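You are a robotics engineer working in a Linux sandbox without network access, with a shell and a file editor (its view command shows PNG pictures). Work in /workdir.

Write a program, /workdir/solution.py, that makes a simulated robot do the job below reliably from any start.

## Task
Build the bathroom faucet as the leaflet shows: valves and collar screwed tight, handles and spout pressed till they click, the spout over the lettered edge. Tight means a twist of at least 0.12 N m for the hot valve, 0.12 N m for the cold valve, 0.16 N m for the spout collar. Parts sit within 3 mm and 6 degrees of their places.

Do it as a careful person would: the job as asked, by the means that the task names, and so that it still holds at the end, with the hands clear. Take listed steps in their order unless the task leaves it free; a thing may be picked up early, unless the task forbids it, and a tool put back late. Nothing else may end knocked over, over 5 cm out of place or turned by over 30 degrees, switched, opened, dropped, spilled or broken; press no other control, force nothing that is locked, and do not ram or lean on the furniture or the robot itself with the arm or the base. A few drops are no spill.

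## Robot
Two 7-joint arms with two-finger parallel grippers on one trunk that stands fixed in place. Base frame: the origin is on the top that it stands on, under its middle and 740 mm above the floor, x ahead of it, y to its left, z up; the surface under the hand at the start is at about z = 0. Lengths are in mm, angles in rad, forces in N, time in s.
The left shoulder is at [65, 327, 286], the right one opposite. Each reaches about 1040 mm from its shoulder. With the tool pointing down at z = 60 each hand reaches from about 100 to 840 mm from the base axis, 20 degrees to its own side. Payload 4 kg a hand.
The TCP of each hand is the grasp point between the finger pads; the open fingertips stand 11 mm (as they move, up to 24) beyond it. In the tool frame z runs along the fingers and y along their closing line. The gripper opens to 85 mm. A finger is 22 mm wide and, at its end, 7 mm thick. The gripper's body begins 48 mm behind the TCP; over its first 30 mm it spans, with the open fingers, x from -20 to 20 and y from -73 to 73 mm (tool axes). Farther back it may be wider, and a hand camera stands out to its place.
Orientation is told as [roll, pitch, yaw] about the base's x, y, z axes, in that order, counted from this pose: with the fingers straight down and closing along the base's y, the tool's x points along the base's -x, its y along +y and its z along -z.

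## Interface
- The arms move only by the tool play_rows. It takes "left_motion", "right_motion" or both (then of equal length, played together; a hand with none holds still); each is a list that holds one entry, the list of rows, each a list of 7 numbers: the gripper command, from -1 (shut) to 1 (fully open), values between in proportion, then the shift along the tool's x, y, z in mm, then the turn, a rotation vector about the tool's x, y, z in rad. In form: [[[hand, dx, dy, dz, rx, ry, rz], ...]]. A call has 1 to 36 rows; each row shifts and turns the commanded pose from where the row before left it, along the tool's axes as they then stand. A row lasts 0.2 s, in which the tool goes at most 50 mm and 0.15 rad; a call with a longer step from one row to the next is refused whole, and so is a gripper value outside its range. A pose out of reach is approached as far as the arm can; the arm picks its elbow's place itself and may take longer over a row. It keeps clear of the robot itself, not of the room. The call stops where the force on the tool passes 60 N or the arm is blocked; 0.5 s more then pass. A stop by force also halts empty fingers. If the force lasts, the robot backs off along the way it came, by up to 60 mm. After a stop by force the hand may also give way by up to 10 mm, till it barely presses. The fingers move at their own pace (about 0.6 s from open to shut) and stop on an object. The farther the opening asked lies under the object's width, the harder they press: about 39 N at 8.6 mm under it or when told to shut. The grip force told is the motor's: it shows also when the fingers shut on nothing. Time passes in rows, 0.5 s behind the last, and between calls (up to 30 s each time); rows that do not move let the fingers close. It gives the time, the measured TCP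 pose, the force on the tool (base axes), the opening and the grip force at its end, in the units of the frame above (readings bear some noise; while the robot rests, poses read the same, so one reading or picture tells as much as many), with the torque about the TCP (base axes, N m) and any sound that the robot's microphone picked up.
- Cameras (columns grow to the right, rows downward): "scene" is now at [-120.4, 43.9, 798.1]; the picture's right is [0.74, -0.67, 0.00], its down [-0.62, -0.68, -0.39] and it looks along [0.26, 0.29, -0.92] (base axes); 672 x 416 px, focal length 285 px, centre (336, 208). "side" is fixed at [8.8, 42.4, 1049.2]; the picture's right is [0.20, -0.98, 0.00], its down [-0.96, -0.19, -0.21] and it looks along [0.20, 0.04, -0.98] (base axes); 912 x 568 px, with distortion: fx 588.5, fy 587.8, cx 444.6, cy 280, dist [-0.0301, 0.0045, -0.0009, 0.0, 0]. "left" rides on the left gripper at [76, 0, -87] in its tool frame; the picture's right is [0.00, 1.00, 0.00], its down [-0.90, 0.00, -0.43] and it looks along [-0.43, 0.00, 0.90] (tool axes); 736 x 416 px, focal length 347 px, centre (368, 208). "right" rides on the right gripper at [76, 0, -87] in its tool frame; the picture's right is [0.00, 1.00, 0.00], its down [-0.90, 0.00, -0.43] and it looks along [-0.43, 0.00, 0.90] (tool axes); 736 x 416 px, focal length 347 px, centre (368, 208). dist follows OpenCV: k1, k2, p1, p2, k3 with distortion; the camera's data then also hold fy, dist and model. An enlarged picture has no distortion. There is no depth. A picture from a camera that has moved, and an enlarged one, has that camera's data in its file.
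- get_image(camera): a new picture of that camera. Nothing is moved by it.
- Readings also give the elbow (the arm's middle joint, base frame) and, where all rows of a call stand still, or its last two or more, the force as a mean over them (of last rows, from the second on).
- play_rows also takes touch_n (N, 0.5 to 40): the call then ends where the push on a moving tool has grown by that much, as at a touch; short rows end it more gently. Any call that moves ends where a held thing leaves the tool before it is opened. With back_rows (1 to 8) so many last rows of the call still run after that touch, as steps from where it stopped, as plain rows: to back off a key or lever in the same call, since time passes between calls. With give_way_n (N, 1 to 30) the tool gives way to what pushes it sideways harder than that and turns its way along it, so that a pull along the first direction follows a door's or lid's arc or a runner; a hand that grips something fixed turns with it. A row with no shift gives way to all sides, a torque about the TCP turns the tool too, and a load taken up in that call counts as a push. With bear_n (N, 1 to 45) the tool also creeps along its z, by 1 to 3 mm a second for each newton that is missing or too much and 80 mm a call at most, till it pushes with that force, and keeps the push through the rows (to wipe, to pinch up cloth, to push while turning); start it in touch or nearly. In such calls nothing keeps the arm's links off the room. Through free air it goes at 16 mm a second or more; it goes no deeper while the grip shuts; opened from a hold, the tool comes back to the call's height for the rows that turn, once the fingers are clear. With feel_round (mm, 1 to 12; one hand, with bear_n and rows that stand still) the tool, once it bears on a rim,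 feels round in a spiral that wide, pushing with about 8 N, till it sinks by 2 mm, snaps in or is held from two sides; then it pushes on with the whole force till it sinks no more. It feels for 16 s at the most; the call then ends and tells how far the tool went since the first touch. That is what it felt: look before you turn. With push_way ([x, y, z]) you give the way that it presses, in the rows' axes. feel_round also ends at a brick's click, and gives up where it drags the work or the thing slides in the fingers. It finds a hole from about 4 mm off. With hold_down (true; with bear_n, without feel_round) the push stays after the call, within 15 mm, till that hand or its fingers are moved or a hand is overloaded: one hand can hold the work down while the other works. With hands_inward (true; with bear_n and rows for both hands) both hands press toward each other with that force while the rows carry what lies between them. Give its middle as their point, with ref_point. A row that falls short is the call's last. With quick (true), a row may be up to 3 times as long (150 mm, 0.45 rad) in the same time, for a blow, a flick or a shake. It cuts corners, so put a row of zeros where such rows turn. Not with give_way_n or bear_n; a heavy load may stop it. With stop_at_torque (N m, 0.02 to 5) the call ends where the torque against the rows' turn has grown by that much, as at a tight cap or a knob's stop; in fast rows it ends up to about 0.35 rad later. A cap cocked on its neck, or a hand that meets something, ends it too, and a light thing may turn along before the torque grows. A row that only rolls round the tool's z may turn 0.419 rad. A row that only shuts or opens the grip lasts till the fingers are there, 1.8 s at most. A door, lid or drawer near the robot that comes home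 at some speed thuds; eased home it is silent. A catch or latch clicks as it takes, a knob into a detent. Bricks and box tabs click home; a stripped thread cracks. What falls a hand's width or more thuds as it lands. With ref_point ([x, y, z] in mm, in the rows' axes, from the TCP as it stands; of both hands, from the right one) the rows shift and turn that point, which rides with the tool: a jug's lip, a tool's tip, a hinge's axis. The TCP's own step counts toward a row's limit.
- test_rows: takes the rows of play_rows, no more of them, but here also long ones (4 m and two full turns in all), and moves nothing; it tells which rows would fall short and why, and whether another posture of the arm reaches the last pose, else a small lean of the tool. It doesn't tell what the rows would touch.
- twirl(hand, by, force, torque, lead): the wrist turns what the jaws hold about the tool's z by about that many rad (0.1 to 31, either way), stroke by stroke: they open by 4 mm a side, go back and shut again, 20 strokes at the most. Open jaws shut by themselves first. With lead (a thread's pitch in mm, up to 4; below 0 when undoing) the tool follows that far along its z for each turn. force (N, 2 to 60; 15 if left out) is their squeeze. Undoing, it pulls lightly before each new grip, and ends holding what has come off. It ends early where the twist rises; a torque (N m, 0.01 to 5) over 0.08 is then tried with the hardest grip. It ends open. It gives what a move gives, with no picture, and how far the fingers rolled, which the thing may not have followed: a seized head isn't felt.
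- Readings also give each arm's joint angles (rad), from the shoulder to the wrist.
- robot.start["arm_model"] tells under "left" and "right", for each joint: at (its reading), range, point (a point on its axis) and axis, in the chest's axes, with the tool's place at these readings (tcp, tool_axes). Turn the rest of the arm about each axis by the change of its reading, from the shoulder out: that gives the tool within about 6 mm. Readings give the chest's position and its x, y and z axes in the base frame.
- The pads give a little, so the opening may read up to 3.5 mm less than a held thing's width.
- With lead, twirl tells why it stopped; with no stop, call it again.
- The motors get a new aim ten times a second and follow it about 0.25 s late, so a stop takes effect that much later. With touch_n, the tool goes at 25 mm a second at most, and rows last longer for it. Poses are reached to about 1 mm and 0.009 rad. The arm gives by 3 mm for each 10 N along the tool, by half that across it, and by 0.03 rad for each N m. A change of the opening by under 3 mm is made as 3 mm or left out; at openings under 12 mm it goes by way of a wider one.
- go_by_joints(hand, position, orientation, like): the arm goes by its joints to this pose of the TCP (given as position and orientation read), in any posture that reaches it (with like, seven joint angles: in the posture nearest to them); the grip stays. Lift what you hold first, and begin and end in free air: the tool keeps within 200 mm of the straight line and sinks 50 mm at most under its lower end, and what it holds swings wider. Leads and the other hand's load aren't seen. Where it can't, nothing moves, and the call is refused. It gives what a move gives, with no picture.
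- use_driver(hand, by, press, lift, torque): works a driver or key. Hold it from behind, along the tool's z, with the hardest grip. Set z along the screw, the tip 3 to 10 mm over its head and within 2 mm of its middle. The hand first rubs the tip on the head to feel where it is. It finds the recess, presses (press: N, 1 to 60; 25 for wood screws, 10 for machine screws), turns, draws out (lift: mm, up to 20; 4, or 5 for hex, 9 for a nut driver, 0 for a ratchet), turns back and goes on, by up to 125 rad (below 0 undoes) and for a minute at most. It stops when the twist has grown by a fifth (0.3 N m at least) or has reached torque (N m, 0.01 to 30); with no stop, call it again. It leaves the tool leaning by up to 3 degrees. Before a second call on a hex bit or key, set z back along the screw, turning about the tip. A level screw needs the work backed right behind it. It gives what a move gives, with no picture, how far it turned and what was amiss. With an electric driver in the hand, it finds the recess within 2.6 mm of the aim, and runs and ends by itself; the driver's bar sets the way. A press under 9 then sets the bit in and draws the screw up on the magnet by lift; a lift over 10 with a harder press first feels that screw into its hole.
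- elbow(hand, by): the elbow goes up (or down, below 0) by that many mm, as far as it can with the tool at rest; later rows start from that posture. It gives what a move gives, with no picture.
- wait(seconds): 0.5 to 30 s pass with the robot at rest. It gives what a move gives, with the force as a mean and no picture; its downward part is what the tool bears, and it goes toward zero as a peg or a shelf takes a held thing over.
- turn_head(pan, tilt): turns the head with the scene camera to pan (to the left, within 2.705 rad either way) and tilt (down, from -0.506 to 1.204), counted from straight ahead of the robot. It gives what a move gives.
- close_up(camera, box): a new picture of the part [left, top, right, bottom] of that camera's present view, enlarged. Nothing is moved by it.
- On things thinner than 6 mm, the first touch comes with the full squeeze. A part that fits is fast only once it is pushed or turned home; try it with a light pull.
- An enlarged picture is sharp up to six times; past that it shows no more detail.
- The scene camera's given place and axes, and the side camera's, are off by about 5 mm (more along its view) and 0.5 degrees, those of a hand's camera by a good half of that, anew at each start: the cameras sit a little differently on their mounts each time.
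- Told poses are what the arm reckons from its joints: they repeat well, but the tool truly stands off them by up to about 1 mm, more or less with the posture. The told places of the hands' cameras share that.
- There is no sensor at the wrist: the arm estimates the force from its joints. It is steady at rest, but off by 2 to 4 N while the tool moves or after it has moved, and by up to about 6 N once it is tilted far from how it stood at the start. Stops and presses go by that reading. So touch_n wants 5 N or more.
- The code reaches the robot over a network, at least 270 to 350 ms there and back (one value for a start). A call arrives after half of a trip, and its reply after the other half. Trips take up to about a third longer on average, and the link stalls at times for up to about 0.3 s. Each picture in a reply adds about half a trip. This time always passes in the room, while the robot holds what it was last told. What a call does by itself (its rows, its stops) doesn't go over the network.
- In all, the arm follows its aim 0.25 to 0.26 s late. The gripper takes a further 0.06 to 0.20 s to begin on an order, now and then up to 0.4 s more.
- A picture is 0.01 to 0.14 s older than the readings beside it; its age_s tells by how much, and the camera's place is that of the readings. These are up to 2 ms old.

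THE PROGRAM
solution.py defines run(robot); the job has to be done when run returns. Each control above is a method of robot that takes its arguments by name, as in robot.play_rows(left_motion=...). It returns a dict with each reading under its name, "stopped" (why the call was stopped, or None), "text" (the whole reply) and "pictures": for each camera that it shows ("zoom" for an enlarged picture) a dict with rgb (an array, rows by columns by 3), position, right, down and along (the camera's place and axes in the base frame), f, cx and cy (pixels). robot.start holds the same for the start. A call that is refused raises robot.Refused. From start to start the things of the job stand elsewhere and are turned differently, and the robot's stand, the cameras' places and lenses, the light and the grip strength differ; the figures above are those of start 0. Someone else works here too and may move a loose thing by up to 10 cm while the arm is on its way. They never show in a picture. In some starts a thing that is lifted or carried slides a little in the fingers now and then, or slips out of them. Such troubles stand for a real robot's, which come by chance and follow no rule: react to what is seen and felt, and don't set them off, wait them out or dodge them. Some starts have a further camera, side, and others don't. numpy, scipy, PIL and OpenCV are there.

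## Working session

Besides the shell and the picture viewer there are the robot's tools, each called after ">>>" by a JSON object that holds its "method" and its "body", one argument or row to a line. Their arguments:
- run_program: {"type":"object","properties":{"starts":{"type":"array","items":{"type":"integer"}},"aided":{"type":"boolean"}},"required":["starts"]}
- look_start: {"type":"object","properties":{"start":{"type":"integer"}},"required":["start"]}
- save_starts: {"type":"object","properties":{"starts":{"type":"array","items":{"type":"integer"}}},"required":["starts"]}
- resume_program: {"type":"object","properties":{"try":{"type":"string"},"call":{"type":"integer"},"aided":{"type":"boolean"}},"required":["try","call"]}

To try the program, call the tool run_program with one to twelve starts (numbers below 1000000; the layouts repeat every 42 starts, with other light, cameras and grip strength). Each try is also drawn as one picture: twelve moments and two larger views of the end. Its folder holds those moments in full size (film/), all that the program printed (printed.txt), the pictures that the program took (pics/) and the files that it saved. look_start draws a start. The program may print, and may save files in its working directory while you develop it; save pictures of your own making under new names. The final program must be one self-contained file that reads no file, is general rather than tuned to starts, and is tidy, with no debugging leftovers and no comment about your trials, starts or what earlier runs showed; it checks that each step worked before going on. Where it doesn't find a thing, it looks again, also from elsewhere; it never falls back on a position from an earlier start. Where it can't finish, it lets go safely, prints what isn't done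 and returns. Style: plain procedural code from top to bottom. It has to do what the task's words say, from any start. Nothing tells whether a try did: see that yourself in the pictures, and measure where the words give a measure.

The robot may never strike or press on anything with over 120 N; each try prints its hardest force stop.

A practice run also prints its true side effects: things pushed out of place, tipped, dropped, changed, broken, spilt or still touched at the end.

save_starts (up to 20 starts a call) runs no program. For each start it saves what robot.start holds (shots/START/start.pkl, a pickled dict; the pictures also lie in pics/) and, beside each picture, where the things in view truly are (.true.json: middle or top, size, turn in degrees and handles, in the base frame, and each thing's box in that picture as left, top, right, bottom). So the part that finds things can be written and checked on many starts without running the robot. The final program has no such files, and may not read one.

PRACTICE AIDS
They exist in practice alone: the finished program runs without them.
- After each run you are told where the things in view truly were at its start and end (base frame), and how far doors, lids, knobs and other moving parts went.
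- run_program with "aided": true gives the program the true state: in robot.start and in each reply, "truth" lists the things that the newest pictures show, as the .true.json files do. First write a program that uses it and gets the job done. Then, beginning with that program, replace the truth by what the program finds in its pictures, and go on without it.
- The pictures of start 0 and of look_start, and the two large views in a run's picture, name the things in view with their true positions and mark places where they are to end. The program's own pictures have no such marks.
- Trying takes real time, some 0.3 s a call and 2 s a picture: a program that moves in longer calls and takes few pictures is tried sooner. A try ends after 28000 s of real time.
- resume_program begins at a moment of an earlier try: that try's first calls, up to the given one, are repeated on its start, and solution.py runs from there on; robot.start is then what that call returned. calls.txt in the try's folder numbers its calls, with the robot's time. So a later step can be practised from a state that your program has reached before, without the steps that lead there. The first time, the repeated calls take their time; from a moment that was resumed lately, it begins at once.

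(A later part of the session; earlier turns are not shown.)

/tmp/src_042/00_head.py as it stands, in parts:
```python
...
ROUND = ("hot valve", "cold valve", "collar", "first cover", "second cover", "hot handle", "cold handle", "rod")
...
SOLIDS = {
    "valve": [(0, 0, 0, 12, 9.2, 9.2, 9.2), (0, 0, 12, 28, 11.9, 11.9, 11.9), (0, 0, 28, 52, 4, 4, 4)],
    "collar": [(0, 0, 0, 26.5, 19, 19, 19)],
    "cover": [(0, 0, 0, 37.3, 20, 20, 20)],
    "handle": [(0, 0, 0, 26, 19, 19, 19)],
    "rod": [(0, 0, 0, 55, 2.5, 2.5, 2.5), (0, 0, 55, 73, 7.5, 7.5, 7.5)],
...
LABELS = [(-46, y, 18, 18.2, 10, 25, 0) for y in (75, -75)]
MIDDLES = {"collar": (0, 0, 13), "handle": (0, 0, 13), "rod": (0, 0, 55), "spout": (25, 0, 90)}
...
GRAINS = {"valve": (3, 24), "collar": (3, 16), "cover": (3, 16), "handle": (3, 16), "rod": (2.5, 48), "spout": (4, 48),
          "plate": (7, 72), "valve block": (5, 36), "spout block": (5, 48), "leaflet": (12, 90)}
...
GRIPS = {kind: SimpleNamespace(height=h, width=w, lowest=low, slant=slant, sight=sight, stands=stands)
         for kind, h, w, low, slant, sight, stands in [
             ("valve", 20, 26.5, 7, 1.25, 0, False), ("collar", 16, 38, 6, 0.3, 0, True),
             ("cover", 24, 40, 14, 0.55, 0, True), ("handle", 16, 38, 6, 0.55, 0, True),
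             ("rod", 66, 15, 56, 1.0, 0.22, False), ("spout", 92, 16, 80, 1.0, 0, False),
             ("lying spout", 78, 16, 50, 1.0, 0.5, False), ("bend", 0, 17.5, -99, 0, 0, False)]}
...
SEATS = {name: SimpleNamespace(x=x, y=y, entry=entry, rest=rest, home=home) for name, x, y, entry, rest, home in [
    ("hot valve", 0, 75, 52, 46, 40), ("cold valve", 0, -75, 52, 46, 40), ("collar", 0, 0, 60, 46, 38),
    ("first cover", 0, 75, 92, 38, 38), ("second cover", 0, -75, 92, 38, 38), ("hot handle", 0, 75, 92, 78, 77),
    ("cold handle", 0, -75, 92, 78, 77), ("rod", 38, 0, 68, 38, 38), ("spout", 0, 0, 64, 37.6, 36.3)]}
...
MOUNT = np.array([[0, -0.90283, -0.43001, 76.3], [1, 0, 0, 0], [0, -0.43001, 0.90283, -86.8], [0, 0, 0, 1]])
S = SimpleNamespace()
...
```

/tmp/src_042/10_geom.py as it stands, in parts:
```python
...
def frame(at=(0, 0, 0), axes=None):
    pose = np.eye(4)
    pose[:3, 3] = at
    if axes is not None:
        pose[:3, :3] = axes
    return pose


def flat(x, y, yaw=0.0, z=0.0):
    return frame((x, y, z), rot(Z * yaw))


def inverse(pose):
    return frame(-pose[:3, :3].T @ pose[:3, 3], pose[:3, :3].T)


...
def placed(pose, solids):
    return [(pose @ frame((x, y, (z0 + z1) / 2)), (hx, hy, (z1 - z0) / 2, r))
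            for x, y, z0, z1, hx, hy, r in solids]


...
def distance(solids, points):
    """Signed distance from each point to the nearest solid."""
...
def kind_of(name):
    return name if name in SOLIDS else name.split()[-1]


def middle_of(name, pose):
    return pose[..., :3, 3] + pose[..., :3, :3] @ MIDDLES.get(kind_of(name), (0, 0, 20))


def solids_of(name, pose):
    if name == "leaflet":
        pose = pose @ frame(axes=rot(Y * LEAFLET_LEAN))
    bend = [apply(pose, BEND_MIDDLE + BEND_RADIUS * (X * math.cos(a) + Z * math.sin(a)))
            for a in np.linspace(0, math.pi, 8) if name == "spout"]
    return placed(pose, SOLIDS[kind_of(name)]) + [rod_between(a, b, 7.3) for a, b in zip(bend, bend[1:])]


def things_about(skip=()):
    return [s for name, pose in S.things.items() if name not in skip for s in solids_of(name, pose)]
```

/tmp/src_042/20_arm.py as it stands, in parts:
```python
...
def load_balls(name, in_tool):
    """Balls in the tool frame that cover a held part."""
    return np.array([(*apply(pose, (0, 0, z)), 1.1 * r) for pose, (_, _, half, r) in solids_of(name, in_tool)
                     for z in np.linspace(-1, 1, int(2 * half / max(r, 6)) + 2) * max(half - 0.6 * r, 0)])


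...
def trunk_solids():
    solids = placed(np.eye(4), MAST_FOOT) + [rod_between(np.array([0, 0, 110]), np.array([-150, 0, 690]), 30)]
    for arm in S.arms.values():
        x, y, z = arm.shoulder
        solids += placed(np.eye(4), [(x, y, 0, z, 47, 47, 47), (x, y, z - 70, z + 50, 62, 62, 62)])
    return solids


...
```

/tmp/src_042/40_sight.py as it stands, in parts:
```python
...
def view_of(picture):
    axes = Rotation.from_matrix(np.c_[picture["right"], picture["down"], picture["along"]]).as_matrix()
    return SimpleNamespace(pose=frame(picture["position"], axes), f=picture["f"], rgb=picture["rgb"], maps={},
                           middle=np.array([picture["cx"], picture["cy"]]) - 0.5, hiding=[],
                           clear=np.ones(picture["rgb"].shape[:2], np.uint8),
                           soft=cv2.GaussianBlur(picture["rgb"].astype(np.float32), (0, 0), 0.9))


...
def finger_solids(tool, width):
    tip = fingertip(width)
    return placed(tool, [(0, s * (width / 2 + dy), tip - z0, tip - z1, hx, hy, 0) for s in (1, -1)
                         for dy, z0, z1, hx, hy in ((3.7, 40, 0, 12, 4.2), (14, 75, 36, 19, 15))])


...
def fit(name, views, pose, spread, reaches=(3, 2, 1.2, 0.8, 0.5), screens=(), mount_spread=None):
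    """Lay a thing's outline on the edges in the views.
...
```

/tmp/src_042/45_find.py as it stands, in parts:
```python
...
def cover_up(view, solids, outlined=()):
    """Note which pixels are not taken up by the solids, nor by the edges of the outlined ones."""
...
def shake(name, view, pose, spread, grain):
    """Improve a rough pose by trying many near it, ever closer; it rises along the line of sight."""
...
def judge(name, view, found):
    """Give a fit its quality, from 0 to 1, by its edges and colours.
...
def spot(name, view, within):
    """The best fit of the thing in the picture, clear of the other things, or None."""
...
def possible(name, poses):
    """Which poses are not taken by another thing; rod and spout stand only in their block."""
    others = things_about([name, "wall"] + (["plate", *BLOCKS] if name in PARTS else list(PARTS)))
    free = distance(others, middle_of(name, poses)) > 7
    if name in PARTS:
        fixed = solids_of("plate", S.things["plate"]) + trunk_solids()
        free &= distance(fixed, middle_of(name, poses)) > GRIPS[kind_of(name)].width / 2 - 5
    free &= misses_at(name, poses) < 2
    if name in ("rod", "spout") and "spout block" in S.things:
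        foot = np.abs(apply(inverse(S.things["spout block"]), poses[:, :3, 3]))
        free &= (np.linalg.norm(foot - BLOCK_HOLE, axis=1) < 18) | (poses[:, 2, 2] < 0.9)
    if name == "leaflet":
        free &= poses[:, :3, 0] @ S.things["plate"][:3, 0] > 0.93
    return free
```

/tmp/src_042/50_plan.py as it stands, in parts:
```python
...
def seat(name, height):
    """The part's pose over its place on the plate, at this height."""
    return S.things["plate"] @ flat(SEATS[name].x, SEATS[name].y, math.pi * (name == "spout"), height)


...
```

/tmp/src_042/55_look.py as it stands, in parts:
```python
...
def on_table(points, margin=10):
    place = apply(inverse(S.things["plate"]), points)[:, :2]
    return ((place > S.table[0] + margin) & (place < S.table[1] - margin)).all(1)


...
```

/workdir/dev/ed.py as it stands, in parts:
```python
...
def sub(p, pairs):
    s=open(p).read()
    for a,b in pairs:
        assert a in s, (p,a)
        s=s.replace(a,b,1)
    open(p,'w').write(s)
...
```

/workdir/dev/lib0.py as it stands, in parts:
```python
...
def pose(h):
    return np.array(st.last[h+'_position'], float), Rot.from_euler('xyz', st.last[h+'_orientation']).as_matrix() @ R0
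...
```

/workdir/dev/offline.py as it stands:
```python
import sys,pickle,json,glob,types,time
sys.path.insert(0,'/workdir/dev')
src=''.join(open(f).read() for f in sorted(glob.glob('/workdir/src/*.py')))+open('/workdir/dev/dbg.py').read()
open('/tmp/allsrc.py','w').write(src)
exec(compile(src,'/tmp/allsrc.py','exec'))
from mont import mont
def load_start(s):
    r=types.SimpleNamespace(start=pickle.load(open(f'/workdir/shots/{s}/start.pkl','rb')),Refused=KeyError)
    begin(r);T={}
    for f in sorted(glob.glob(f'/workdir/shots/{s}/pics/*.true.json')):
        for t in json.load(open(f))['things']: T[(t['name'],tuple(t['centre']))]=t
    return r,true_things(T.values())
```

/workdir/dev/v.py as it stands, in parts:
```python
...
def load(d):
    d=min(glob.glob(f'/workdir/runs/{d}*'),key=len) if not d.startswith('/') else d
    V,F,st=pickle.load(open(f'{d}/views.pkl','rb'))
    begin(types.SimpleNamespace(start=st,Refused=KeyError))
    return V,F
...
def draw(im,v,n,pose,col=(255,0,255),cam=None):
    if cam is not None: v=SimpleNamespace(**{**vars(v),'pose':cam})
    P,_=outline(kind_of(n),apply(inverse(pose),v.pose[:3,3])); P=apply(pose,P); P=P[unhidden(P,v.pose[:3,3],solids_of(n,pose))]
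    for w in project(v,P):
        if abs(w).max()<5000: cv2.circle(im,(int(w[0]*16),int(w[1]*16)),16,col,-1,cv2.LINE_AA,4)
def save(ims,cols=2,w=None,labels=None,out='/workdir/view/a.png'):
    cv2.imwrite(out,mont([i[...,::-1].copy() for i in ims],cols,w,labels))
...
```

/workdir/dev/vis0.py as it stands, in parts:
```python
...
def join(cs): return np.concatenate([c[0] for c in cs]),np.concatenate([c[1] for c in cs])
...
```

```bash
cd /workdir; python3 - <<'E'
import re
for s in (88,125,128,129,130,131,135,136,142,147,154,161):
    L=[l.split() for l in open(f'runs/042_start{s}/calls.txt')]
    code={'get_image':'I','close_up':'c','go_by_joints':'','play_rows':'p','twirl':'T','turn_head':'H'}
    t=''.join(code.get(l[3],'?') for l in L if len(l)>3)
    t=re.sub(r'(Tp){2,}','[T]',t); t=re.sub(r'p{2,}',lambda m:str(len(m.group())),t)
    print(s,t)
E
```

```text
88 IcHIcHIcccccccccccccccccccccpIc6cc5cpc2[T]cpIc6cc5cpc2[T]cpIc6cc5cpc2[T]cpIc6cc5cpIc6cc5cpIc6cc5cpc7cpIc6cc5cpc7cpIc6cc5ccpIc6cc5cpcc8cc
125 IcHIcHIcccccccccccpIc6cc5cpc2[T]cpIc6IcpIc6cc5cpc2[T]cpc2[T]cpIc6cc5cpc2[T]cpIc6cc5cpIc6cc5cpIc6cc5cpc6cpIc6cc5cpc7cpIc6cc5ccpIcpIc6cc5cpcc9cc
128 IcHIcHIcccccccccpIc6cc5cpc2[T]cpIc6cc5cpc2[T]cpIc6cc5cpc2[T]cpIc6cc5cpIc6cc5cpIc6cc5cpc7cpIc6cc5cpc7cpIc6cc5ccpIc6cIcIcIcIpIccIpIccIcIcIcIHIccccccccccccIIIIIIIIIIIIIIcIcIcpIccIcIcIpIc6IccIcIcpIccIcIcIcIHIccccccccccccIIIIIIIIIIIIIIIcIcIcpIc6IccIcIpIccIcpIc6IcpIc6cc5cpcc9cc
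129 IcHIcHIcccccccccccccccccccccpIcpIc11Ic6cc5cpc2[T]cpIc11Ic6cc5cpc2[T]cpIc6cc5cpc2[T]cpIc6cc5cpIc6cc5cpIc6cc5cpc7cpIc6cc5cpc6cpIc6cc5ccpIc6cc5cpcc9cc
130 IcHIcHIcccccccccccccccccccccpIc6cc5cpc2[T]cpIc6cc5cpc2[T]cpIc6cc5cpc2[T]cpIc6cc5cpIc6cc5cpIc6cc5cpc6cpIc6cc5cpc7cpIc6cc5ccpIc6cc5cpcc9cc
131 IcHIcHIccccccccccpIc6IcpIc11IcpIc11Ic6cc5cpc2[T]cpc2[T]cpIc11Ic6cc5cpc2[T]cpc2[T]cpIc6cc5cpc2[T]cpIc6cc5cpIcpIc6cc5cpIc6cc5cpc7cpIc6cc5cpc7cpIc6cc5ccpIc6cc5cpcc8cc
135 IcHIcHIcccccccccccccccccIpIc6cc5cpc2[T]cpc2[T]cpIc11Ic6cc5cpc2[T]cpIc6cc5cpc2[T]cpIccpIc6cc5cpIc6cc5cpIc6cc5cpc7cpIc6cc5cpc6cpIc6cc5ccpIc6cc5cpcc9cc
136 IcHIcHIcccccccccpIc6cc5cpc2[T]cpIc6IcpIc6cc5cpc2[T]cpIc6cc5cpc2[T]cpIc6cc5cpIc6cc5cpIc6cc5cpc7cpIc6cc5cpc6cpIc6cc5ccpIc6cc5cpcc9cc
142 IcHIcHIcccccccccccccccccIpIc11Ic6cc5cpc2[T]cpIc11Ic6cc5cpc2[T]cpIc6cc5cpc2[T]cpIc6cc5cpIc6cc5cpIc6cc5cpc6cpIc6cc5cpc6cpIc6cc5ccpIc6cc5cpcc9cc
147 IcHIcHIcccccccccccccccccIpIc6cc5cpc2[T]cpIc6IcpIc11Ic6cc5cpc2[T]cpIc6cc5cpc2[T]cpIc6cc5cpIc6cc5cpIc6cc5cpc7cpIc6cc5cpc7cpIc6cc5ccpIc6cc5cpcc9cc
154 IcHIcHIccccccccccccpIc6cc5cpc2[T]cpIc11Ic6cc5cpc2[T]cpIc6cc5cpc2[T]cpIc6cc5cpIc6cc5cpIc6cc5cpc7cpIc6cc5cpc7cpIc6cc5ccpIc6cc4cc5cpcc10cc
161 IcHIcHIcccccccccccccccccIpIc6IcpIc6cc5cpc2[T]cpIc6cc5cpc2[T]cpIc6cc5cpc2[T]cpIc6cc5cpIc6cIHIcpIcccccpIccpIcccccIpIccpIcccccIpIc11Ic6cc5cpIc6cc5cpc8cpIc6cc5cpc6cpIc6cc5ccpIc6cc5cpcc8cc
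```

View /workdir/runs/042_start128/film.png

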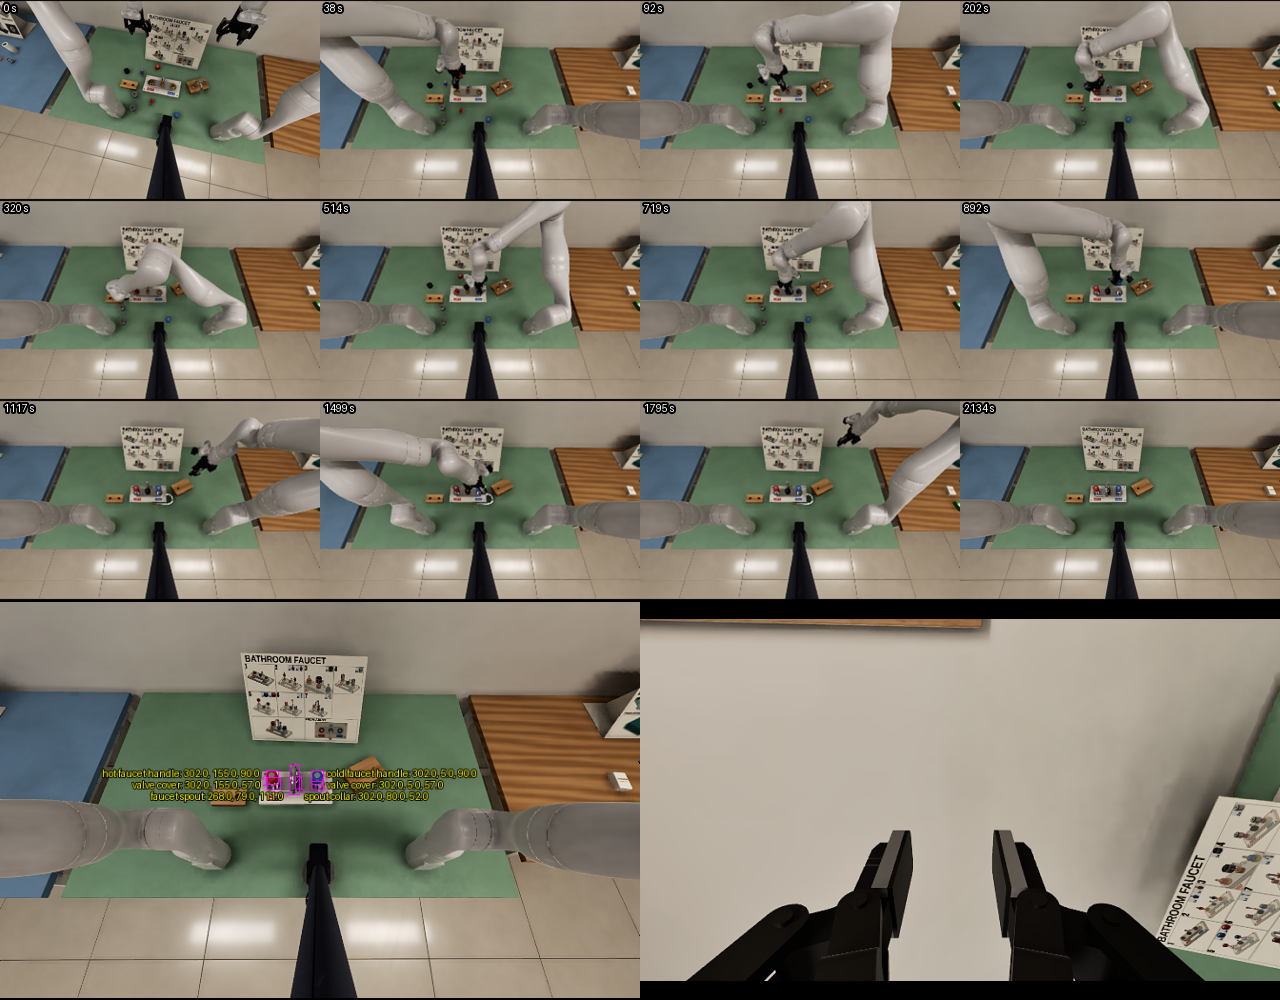

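```bash
cd /workdir; cat dev/mont.py | head -20; ls runs/042_start128/pics/*.png | xargs -n1 basename | sort -n | sed 's/.png//' | tail -135 | tr '\n' ' '
```

```text
import sys,cv2,numpy as np
def mont(ims,cols,w=None,labels=None):
    if w: ims=[cv2.resize(i,(w,int(i.shape[0]*w/i.shape[1])),interpolation=cv2.INTER_AREA if w<i.shape[1] else cv2.INTER_CUBIC) for i in ims]
    H=max(i.shape[0] for i in ims);W=max(i.shape[1] for i in ims)
    rows=(len(ims)+cols-1)//cols
    o=np.zeros((rows*H,cols*W,3),np.uint8)
    for k,i in enumerate(ims):
        r,c=divmod(k,cols);o[r*H:r*H+i.shape[0],c*W:c*W+i.shape[1]]=i
        if labels: cv2.putText(o,str(labels[k]),(c*W+4,r*H+16),0,0.5,(0,255,255),1,cv2.LINE_AA)
    return o
if __name__=='__main__':
    out,cols,w=sys.argv[1],int(sys.argv[2]),int(sys.argv[3])
    fs=sys.argv[4:]
    cv2.imwrite(out,mont([cv2.imread(f) for f in fs],cols,w or None,[f[-28:] for f in fs]))
413_right 415_zoom 416_right 421_left 422_zoom 425_zoom 426_left 432_right 433_zoom 435_zoom 436_right 438_zoom 439_right 442_zoom 443_right 445_zoom 446_right 450_scene 451_zoom 452_zoom 453_zoom 454_zoom 455_zoom 456_zoom 457_zoom 458_zoom 459_zoom 460_zoom 461_zoom 462_zoom 465_left 469_left 474_left 477_left 481_right 484_right 486_right 489_right 492_right 494_right 496_right 498_right 500_right 504_right 508_zoom 509_right 511_zoom 512_right 514_zoom 520_left 521_zoom 523_zoom 524_left 527_zoom 528_left 530_zoom 531_left 534_left 535_zoom 542_left 543_zoom 545_zoom 546_left 549_zoom 550_left 552_zoom 555_left 556_zoom 558_zoom 559_left 561_zoom 562_left 565_zoom 566_left 568_zoom 569_left 573_scene 574_zoom 575_zoom 576_zoom 577_zoom 578_zoom 579_zoom 580_zoom 581_zoom 582_zoom 583_zoom 584_zoom 585_zoom 588_left 591_left 594_left 598_right 605_right 611_right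 613_right 615_right 617_right 619_right 622_right 625_left 632_right 635_right 638_right 641_zoom 642_right 644_zoom 645_right 647_zoom 654_left 655_zoom 662_left 663_zoom 665_zoom 666_left 668_zoom 669_left 672_left 673_zoom 675_zoom 676_left 679_zoom 682_left 683_zoom 690_left 691_zoom 694_left 695_zoom 704_zoom 705_zoom 711_zoom 717_zoom 718_zoom 729_zoom 731_zoom 
```

```bash
cd /workdir/runs/042_start128/pics; python3 /workdir/dev/mont.py /workdir/view/a.png 4 400 415_zoom.png 421_left.png 422_zoom.png 432_right.png 433_zoom.png 451_zoom.png 520_left.png 521_zoom.png 534_left.png 535_zoom.png 542_left.png 543_zoom.png 655_zoom.png 663_zoom.png 673_zoom.png 683_zoom.png 690_left.png 691_zoom.png 695_zoom.png 705_zoom.png
```

```text
(no output)
```

View /workdir/view/a.png

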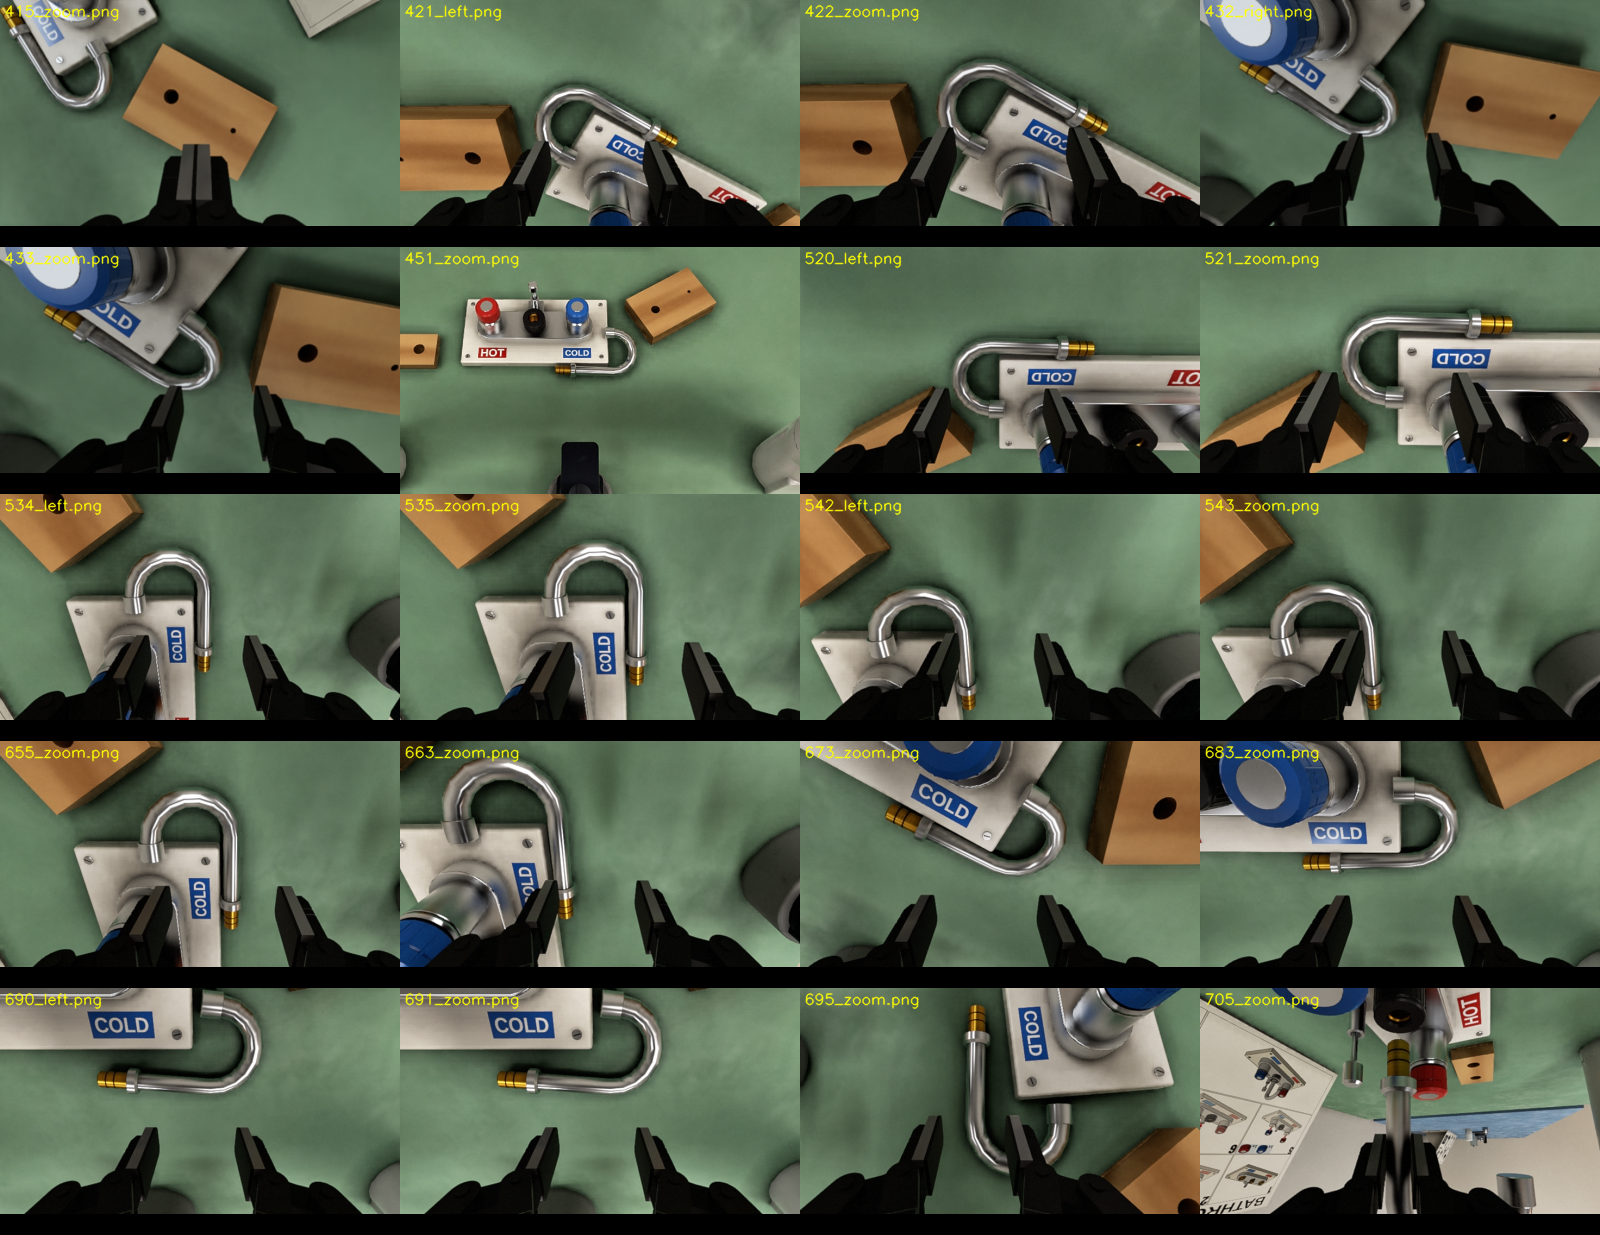

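```bash
cd /workdir/dev; cat > w8.py <<'E'
from v import *
def state(layout,done,gone):
    r,T=load_start(layout)
    if 'plate' not in T: T['plate']=flat(302,80); T['wall']=T['plate']@frame((470,0,0))
    S.things={k:v for k,v in T.items() if k!=gone}; S.table=np.array([[-380,-700],[470,700]])
    for n in done: S.things[n]=seat(n,SEATS[n].home)
    S.done=list(done); S.toppled={gone}
def pic(run,f,w=45):
    j=json.load(open(f'/workdir/runs/{run}/pics/{f}.json')); j['rgb']=cv2.imread(f'/workdir/runs/{run}/pics/{f}.png')[...,::-1].copy(); v=view_of(j)
    head=j['position'][0]<0 and j['position'][2]>750
    v.hiding=trunk_solids()+([] if head else finger_solids(v.pose@inverse(MOUNT),w))
    # take out the camera's error by the plate
    known=flat(302,80); cover_up(v,v.hiding)
    rough=shake('plate',v,known,(9,9,4,0,0,.02),5); f=fit('plate',[v],rough,(3,3,1,0,0,.02),(2.5,2,1.2,.8),things_about(['plate']))
    if f.match>.25: v.pose=known@inverse(f.pose)@v.pose; v.hiding=trunk_solids()+([] if head else finger_solids(v.pose@inverse(MOUNT),w))
    return v
if __name__=='__main__':
    ims=[]
    for f in '415_zoom 421_left 422_zoom 451_zoom 520_left 521_zoom 534_left 535_zoom 543_zoom 655_zoom 673_zoom 683_zoom'.split():
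        state(2,ROUND,'spout'); v=pic('042_start128',f); t=time.time()
        x=spot('spout',v,on_table); im=v.rgb.copy(); im[v.clear==0]//=2
        if x: draw(im,v,'spout',x.pose); print(f,f'q{x.quality:.2f} m{x.match:.2f} e{x.edge:.2f} c{x.colour:.2f}',x.pose[:3,3].round(),x.pose[2,:3].round(2),round(time.time()-t,1))
        else: print(f,None)
        ims.append(im)
    save(ims,4,400)
E
python3 w8.py
```

```text
415_zoom q0.49 m0.45 e0.66 c0.92 [226.  42.  22.] [0.2  0.98 0.02] 3.1
421_left q0.31 m0.36 e0.41 c0.84 [219.  40.  22.] [ 0.24  0.97 -0.02] 3.2
422_zoom q0.25 m0.22 e0.36 c0.78 [219.  36.  29.] [0. 1. 0.] 3.1
451_zoom q0.23 m0.22 e0.24 c0.86 [ 339. -113.   11.] [ 0. -1.  0.] 3.8
520_left q0.22 m0.23 e0.21 c0.89 [ 300. -148.   11.] [ 0. -1.  0.] 3.6
521_zoom q0.19 m0.19 e0.20 c0.93 [ 297. -149.   10.] [ 0. -1.  0.] 3.2
534_left q0.44 m0.39 e0.62 c0.98 [227.  47.  19.] [0.06 1.   0.07] 3.2
535_zoom q0.44 m0.43 e0.57 c0.98 [227.  46.  18.] [-0.02  0.99  0.1 ] 3.0
543_zoom q0.20 m0.16 e0.26 c0.83 [ 323. -139.    9.] [ 0. -1.  0.] 2.6
655_zoom q0.38 m0.33 e0.59 c1.00 [229.  44.  17.] [0.04 0.99 0.15] 3.1
673_zoom q0.53 m0.60 e0.58 c1.00 [223.  45.  17.] [0.17 0.99 0.01] 3.3
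683_zoom q0.34 m0.35 e0.46 c0.92 [225.  50.  15.] [0.13 0.99 0.09] 3.3
```

View /workdir/view/a.png

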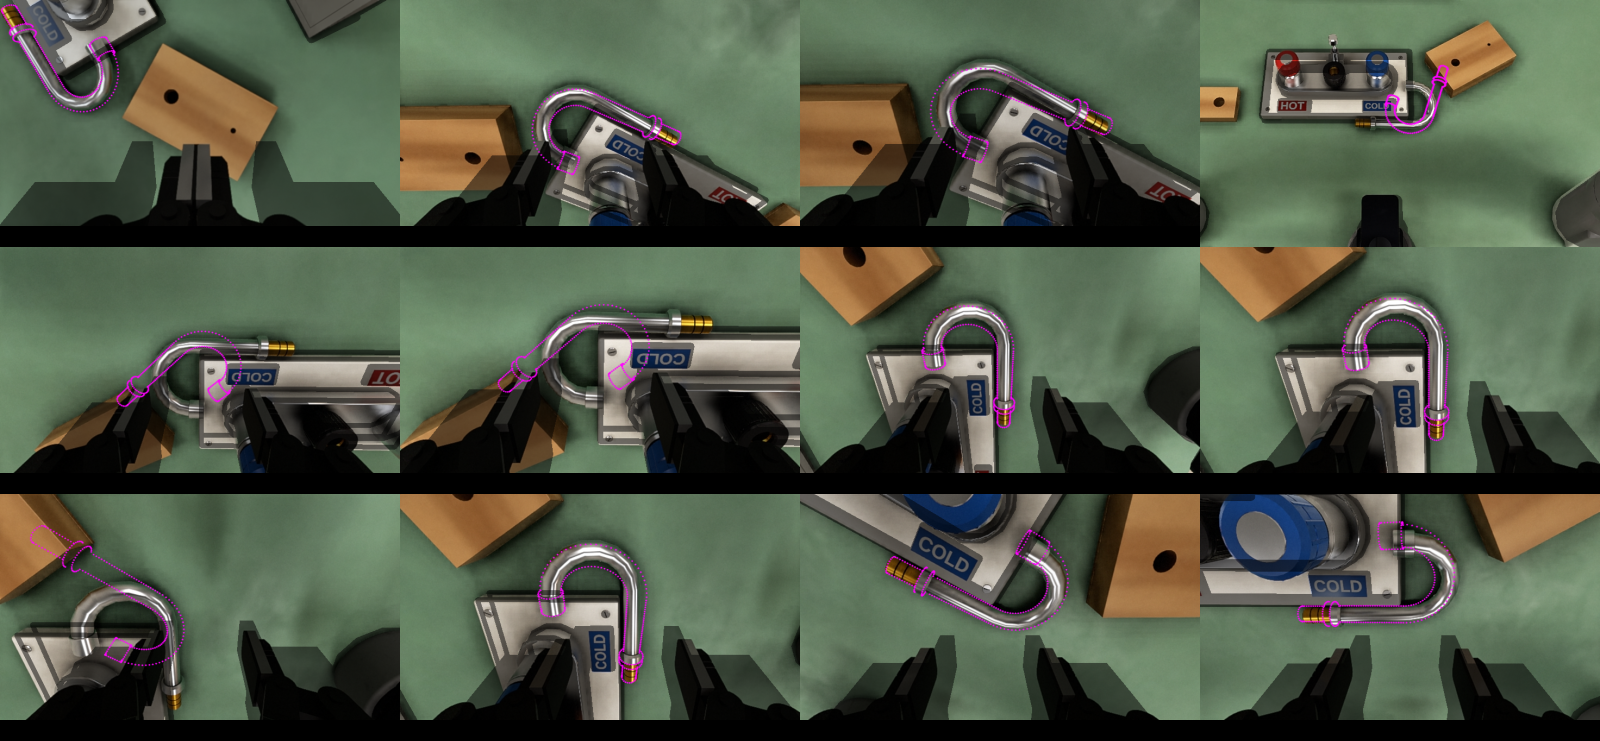

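```bash
cd /workdir/dev; python3 - <<'E'
from ed import *
sub('src/45_find.py',[('''    free = distance(others, middle_of(name, poses)) > 7
''','''    core = poses[:, :3, 3] + MIDDLES.get(kind_of(name), (0, 0, 20))[2] * poses[:, :3, 2]
    free = distance(others, core) > 7
'''),('''distance(fixed, middle_of(name, poses)) > GRIPS''','''distance(fixed, core) > GRIPS''')])
E
python3 w8.py; cat > w9.py <<'E'
from w8 import *
state(2,ROUND,'spout'); vs=[pic('042_start128',f) for f in '415_zoom 422_zoom 451_zoom 521_zoom'.split()]
p=spot('spout',vs[0],on_table).pose
for v in vs: cover_up(v,v.hiding)
for k in range(3):
    x=fit('spout',vs,p,(5,5,8,.2,.2,.1),(5,4,3,2,1.2,.8,.5),things_about(['wall'])); p=x.pose
print(x.match,p[:3,3].round(1),p[:3,:3].round(2))
for v in vs:
    labels, slabs = (placed(S.things["plate"], solids) for solids in (LABELS, SOLIDS["plate"][:3]))
    cover_up(v,v.hiding+labels,slabs+labels)
    y=judge('spout',v,fit('spout',[v],p,(2,2,2,.05,.05,.05),(1.2,.8,.5),things_about(['wall']))); print(f'q{y.quality:.2f} m{y.match:.2f} e{y.edge:.2f} c{y.colour:.2f}')
E
python3 w9.py
```

```text
415_zoom q0.49 m0.45 e0.66 c0.92 [226.  42.  22.] [0.2  0.98 0.02] 3.2
421_left q0.35 m0.36 e0.46 c0.92 [225.  46.   5.] [0.11 0.99 0.08] 3.0
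422_zoom q0.36 m0.30 e0.42 c0.92 [227.  47.  10.] [0. 1. 0.] 3.0
451_zoom q0.35 m0.38 e0.44 c0.94 [220.  49.   8.] [0.05 1.   0.04] 3.8
520_left q0.31 m0.22 e0.41 c0.88 [236.  47.  11.] [0. 1. 0.] 3.5
521_zoom q0.26 m0.29 e0.38 c0.74 [236.  47.  11.] [0. 1. 0.] 3.2
534_left q0.56 m0.62 e0.66 c0.92 [227.  44.  20.] [ 0.28  0.96 -0.07] 3.2
535_zoom q0.46 m0.42 e0.53 c0.83 [226.  45.  11.] [0. 1. 0.] 3.1
543_zoom q0.48 m0.62 e0.49 c0.92 [227.  46.  17.] [ 0.1   0.99 -0.05] 2.6
655_zoom q0.47 m0.37 e0.56 c0.98 [234.  50.  11.] [0. 1. 0.] 3.2
673_zoom q0.57 m0.61 e0.64 c1.00 [223.  45.  15.] [0.22 0.97 0.  ] 3.1
683_zoom q0.49 m0.54 e0.58 c1.00 [224.  47.  17.] [ 0.15  0.99 -0.07] 3.4
0.26372752 [227.3  43.3  25.2] [[ 0.94 -0.34 -0.  ]
 [-0.02 -0.05 -1.  ]
 [ 0.34  0.94 -0.06]]
q0.55 m0.48 e0.62 c1.00
q0.28 m0.40 e0.38 c0.71
q0.00 m0.50 e0.37 c0.29
q0.18 m0.44 e0.36 c0.57
```

```bash
cd /workdir/dev; cat > w10.py <<'E'
from w8 import *
import offline, multiprocessing as mp
cv2.setNumThreads(1)
def make(tries,again):
    def settle(name, view, pose):
        grain, headings = GRAINS[kind_of(name)]
        turn = (name not in ROUND or "valve" in name or abs(pose[2, 2]) < 0.95) * 3 / headings
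        screens, fits = things_about([name, "wall"]), []
        for k,(rise, tilt) in enumerate(tries):
            spread = np.array([grain, grain, rise + 0.5, tilt, tilt, turn])
            start = max(fits,key=lambda f:f.match+f.edge).pose if again and k>=again else pose
            rough = shake(name, view, start, spread, grain)
            found = judge(name, view, fit(name, [view], rough, spread, (0.6 * grain, 1.2, 0.8, 0.5), screens))
            if rise:
                found.quality -= 0.3 * tilt + ((load_balls(name, found.pose) @ (0, 0, 1, -0.9)).min() < -5)
            fits.append(found)
            if found.quality > 0.55: break
        return max(fits, key=lambda found: found.quality)
    return settle
T3=[(0, 0), (3, 0.2), (10, 0.25)]
VAR={'now':make(T3,0),'again':make(T3+[(6,.15),(6,.15)],3),'more':make(T3+[(6,.2),(6,.2)],0)}
def one(f):
    state(2,ROUND,'spout'); v=pic('042_start128',f); o=f.ljust(9)
    for k,s in VAR.items():
        offline.settle=s; x=spot('spout',v,on_table)
        o+=f' | {k} q{x.quality:.2f} z{x.pose[2,3]:.0f} r{x.pose[2,0]:.2f} p{x.pose[2,2]:.2f}'
    return o
with mp.Pool(2) as p: print('\n'.join(p.map(one,'415_zoom 421_left 422_zoom 451_zoom 520_left 521_zoom 534_left 535_zoom 543_zoom 655_zoom 673_zoom 683_zoom'.split())))
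E
OMP_NUM_THREADS=1 OPENBLAS_NUM_THREADS=1 python3 w10.py
```

```text
415_zoom  | now q0.49 z22 r0.20 p0.02 | again q0.53 z13 r0.29 p-0.04 | more q0.51 z12 r0.30 p-0.07
421_left  | now q0.35 z5 r0.11 p0.08 | again q0.36 z11 r0.41 p-0.02 | more q0.35 z11 r0.00 p0.00
422_zoom  | now q0.36 z10 r0.00 p0.00 | again q0.34 z8 r0.26 p0.05 | more q0.36 z10 r0.00 p0.00
451_zoom  | now q0.35 z8 r0.05 p0.04 | again q0.39 z11 r0.02 p0.03 | more q0.33 z10 r-0.00 p0.06
520_left  | now q0.31 z11 r0.00 p0.00 | again q0.34 z16 r0.33 p-0.03 | more q0.30 z11 r0.00 p0.00
521_zoom  | now q0.26 z11 r0.00 p0.00 | again q0.44 z8 r0.21 p0.18 | more q0.33 z12 r0.41 p-0.06
534_left  | now q0.56 z20 r0.28 p-0.07 | again q0.59 z20 r0.28 p-0.06 | more q0.58 z20 r0.28 p-0.06
535_zoom  | now q0.46 z11 r0.00 p0.00 | again q0.56 z20 r0.28 p-0.07 | more q0.56 z20 r0.29 p-0.07
543_zoom  | now q0.48 z17 r0.10 p-0.05 | again q0.63 z19 r0.26 p-0.05 | more q0.50 z17 r0.09 p-0.05
655_zoom  | now q0.47 z11 r0.00 p0.00 | again q0.53 z18 r0.32 p-0.11 | more q0.49 z18 r0.38 p-0.14
673_zoom  | now q0.57 z15 r0.22 p0.00 | again q0.63 z16 r0.28 p-0.02 | more q0.62 z16 r0.28 p-0.02
683_zoom  | now q0.49 z17 r0.15 p-0.07 | again q0.50 z18 r0.23 p-0.05 | more q0.48 z11 r0.00 p0.00
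```

```bash
cd /workdir/runs/042_start161/pics; ls *.png | sort -n | sed 's/.png//' | sed -n '52,100p' | tr '\n' ' '
```

```text
283_zoom 288_right 289_zoom 299_zoom 300_zoom 306_zoom 309_right 310_zoom 320_zoom 321_right 325_scene 326_zoom 330_right 331_zoom 333_zoom 335_zoom 337_zoom 339_zoom 342_right 343_zoom 346_zoom 349_right 350_zoom 352_zoom 357_zoom 362_zoom 365_zoom 366_right 369_right 370_zoom 372_zoom 375_right 376_zoom 378_zoom 380_zoom 383_zoom 385_zoom 386_right 390_right 391_zoom 411_left 412_zoom 421_zoom 422_zoom 428_zoom 432_left 433_zoom 443_zoom 444_zoom 
```

```bash
cd /workdir/runs/042_start161/pics; python3 /workdir/dev/mont.py /workdir/view/a.png 4 400 310_zoom.png 320_zoom.png 321_right.png 326_zoom.png 330_right.png 331_zoom.png 333_zoom.png 335_zoom.png 343_zoom.png 350_zoom.png 352_zoom.png 357_zoom.png 370_zoom.png 376_zoom.png 391_zoom.png 412_zoom.png
```

```text
(no output)
```

View /workdir/view/a.png

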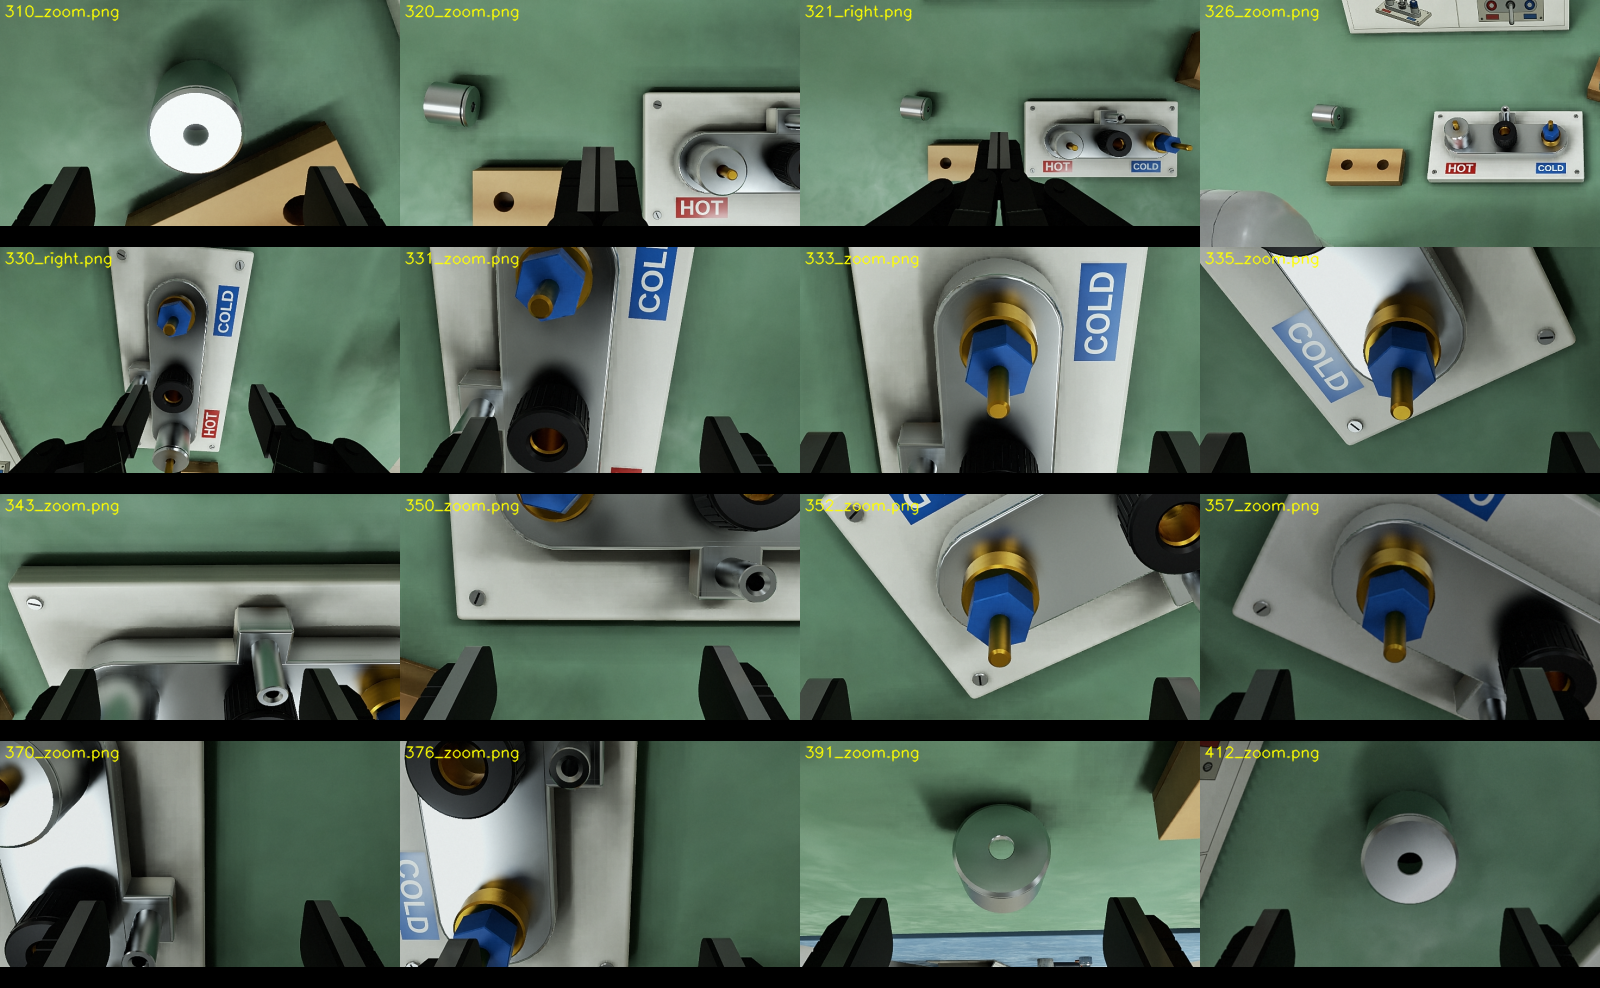

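```bash
cd /workdir/dev; cat > w11.py <<'E'
from w8 import *
for f in '320_zoom 321_right 326_zoom 330_right 342_right 349_right 369_right 375_right 386_right'.split():
    state(35,ROUND[:4],'second cover'); S.things['valve block']=flat(262,315); v=pic('042_start161',f,2 if f<'330' else 60); o=f
    plate=solids_of('plate',S.things['plate'])
    off=lambda p: on_table(p)&(distance(plate,p*(1,1,0))>15)
    for w in (on_table,off):
        x=spot('second cover',v,w)
        o+=f' | q{x.quality:.2f} m{x.match:.2f} e{x.edge:.2f} c{x.colour:.2f} {middle_of("cover",x.pose).round()} {x.pose[2,2]:.1f}' if x else ' | None'
    print(o)
E
python3 w11.py
```

```text
320_zoom | q0.38 m0.23 e0.65 c1.00 [356. 125.  37.] 0.1 | q0.57 m0.53 e0.60 c1.00 [356. 396.  21.] 0.0
321_right | q0.32 m0.19 e0.50 c1.00 [355.  45.  39.] 0.0 | q0.68 m0.79 e0.58 c1.00 [354. 389.  21.] 0.0
326_zoom | q0.43 m0.33 e0.54 c1.00 [293.  38.  55.] 0.0 | q0.60 m0.72 e0.49 c1.00 [354. 389.  20.] 0.0
330_right | q0.00 m0.36 e0.54 c0.95 [265.  69.  56.] 0.0 | q0.03 m0.25 e0.31 c0.71 [-17. 190.  20.] 0.0
342_right | q0.09 m0.27 e0.30 c0.95 [364.  57.  59.] -0.3 | q0.02 m0.09 e0.24 c0.60 [263. 332.  18.] 0.0
349_right | q0.19 m0.29 e0.40 c0.83 [311. 118.  66.] -0.2 | None
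369_right | q0.27 m0.62 e0.73 c1.00 [355.  42.  43.] 0.0 | None
375_right | q0.09 m0.32 e0.39 c1.00 [352.  -1.  38.] 0.0 | None
386_right | q0.06 m0.24 e0.31 c1.00 [369. 116.  39.] 0.0 | q0.49 m0.48 e0.53 c1.00 [356. 390.  20.] 0.0
```

```bash
cd /workdir/dev; grep -n "def settle" -A 17 ../src/45_find.py; grep -n "def spot" -A 22 ../src/45_find.py
```

```text
231:def settle(name, view, pose):
232-    """Fit a rough pose to the picture: resting flat if that fits, else also raised or leaning."""
233-    grain, headings = GRAINS[kind_of(name)]
234-    turn = (name not in ROUND or "valve" in name or abs(pose[2, 2]) < 0.95) * 3 / headings
235-    screens, fits = things_about([name, "wall"]), []
236-    for rise, tilt in [(0, 0), (3, 0.2), (10, 0.25)][:3 if name in S.toppled else 2 if "valve" in name[-5:] else 1]:
237-        spread = np.array([grain, grain, rise + 0.5, tilt, tilt, turn])
238-        rough = shake(name, view, pose, spread, grain)
239-        found = judge(name, view, fit(name, [view], rough, spread, (0.6 * grain, 1.2, 0.8, 0.5), screens))
240-        if rise:
241-            found.quality -= 0.3 * tilt + ((load_balls(name, found.pose) @ (0, 0, 1, -0.9)).min() < -5)
242-        fits.append(found)
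243-        if found.quality > 0.55:
244-            break
245-    return max(fits, key=lambda found: found.quality)
246-
247-
248-def track(name, view, pose, spread, pivot, screens=()):
261:def spot(name, view, within):
262-    """The best fit of the thing in the picture, clear of the other things, or None."""
263-    tall = [s for thing in ("leaflet", "spout") if thing != name and thing in S.things
264-            for s in solids_of(thing, S.things[thing])]
265-    cover_up(view, view.hiding + tall)
266-    if name in S.toppled:
267-        # Lying parts are easily mistaken for lines of the plate and the leaflet.
268-        labels, slabs = (placed(S.things["plate"], solids) for solids in (LABELS, SOLIDS["plate"][:3]))
269-        cover_up(view, view.hiding + tall + labels, slabs + labels + tall[:1])
270-    poses, scores = guesses(name, view, within)
271-    grain = GRAINS[kind_of(name)][0]
272-    for k in range(0, len(poses), 3000):
273-        scores[k:k + 3000] *= edge_score(name, view, poses[k:k + 3000], grain)
274-    count = 6 if name in S.toppled else 3
275-    fits = [settle(name, view, pose) for pose in shortlist(name, poses, scores, count, 3 * grain)]
276-    best = max((f for f in fits if possible(name, f.pose[None])[0]), key=lambda found: found.quality, default=None)
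277-    S.log(name, view, best)  # DEBUG
278-    return best
279-
280-
281-def misses_at(name, poses):
282-    """How often the part was sought in vain at each pose."""
283-    middles = middle_of(name, poses)
```

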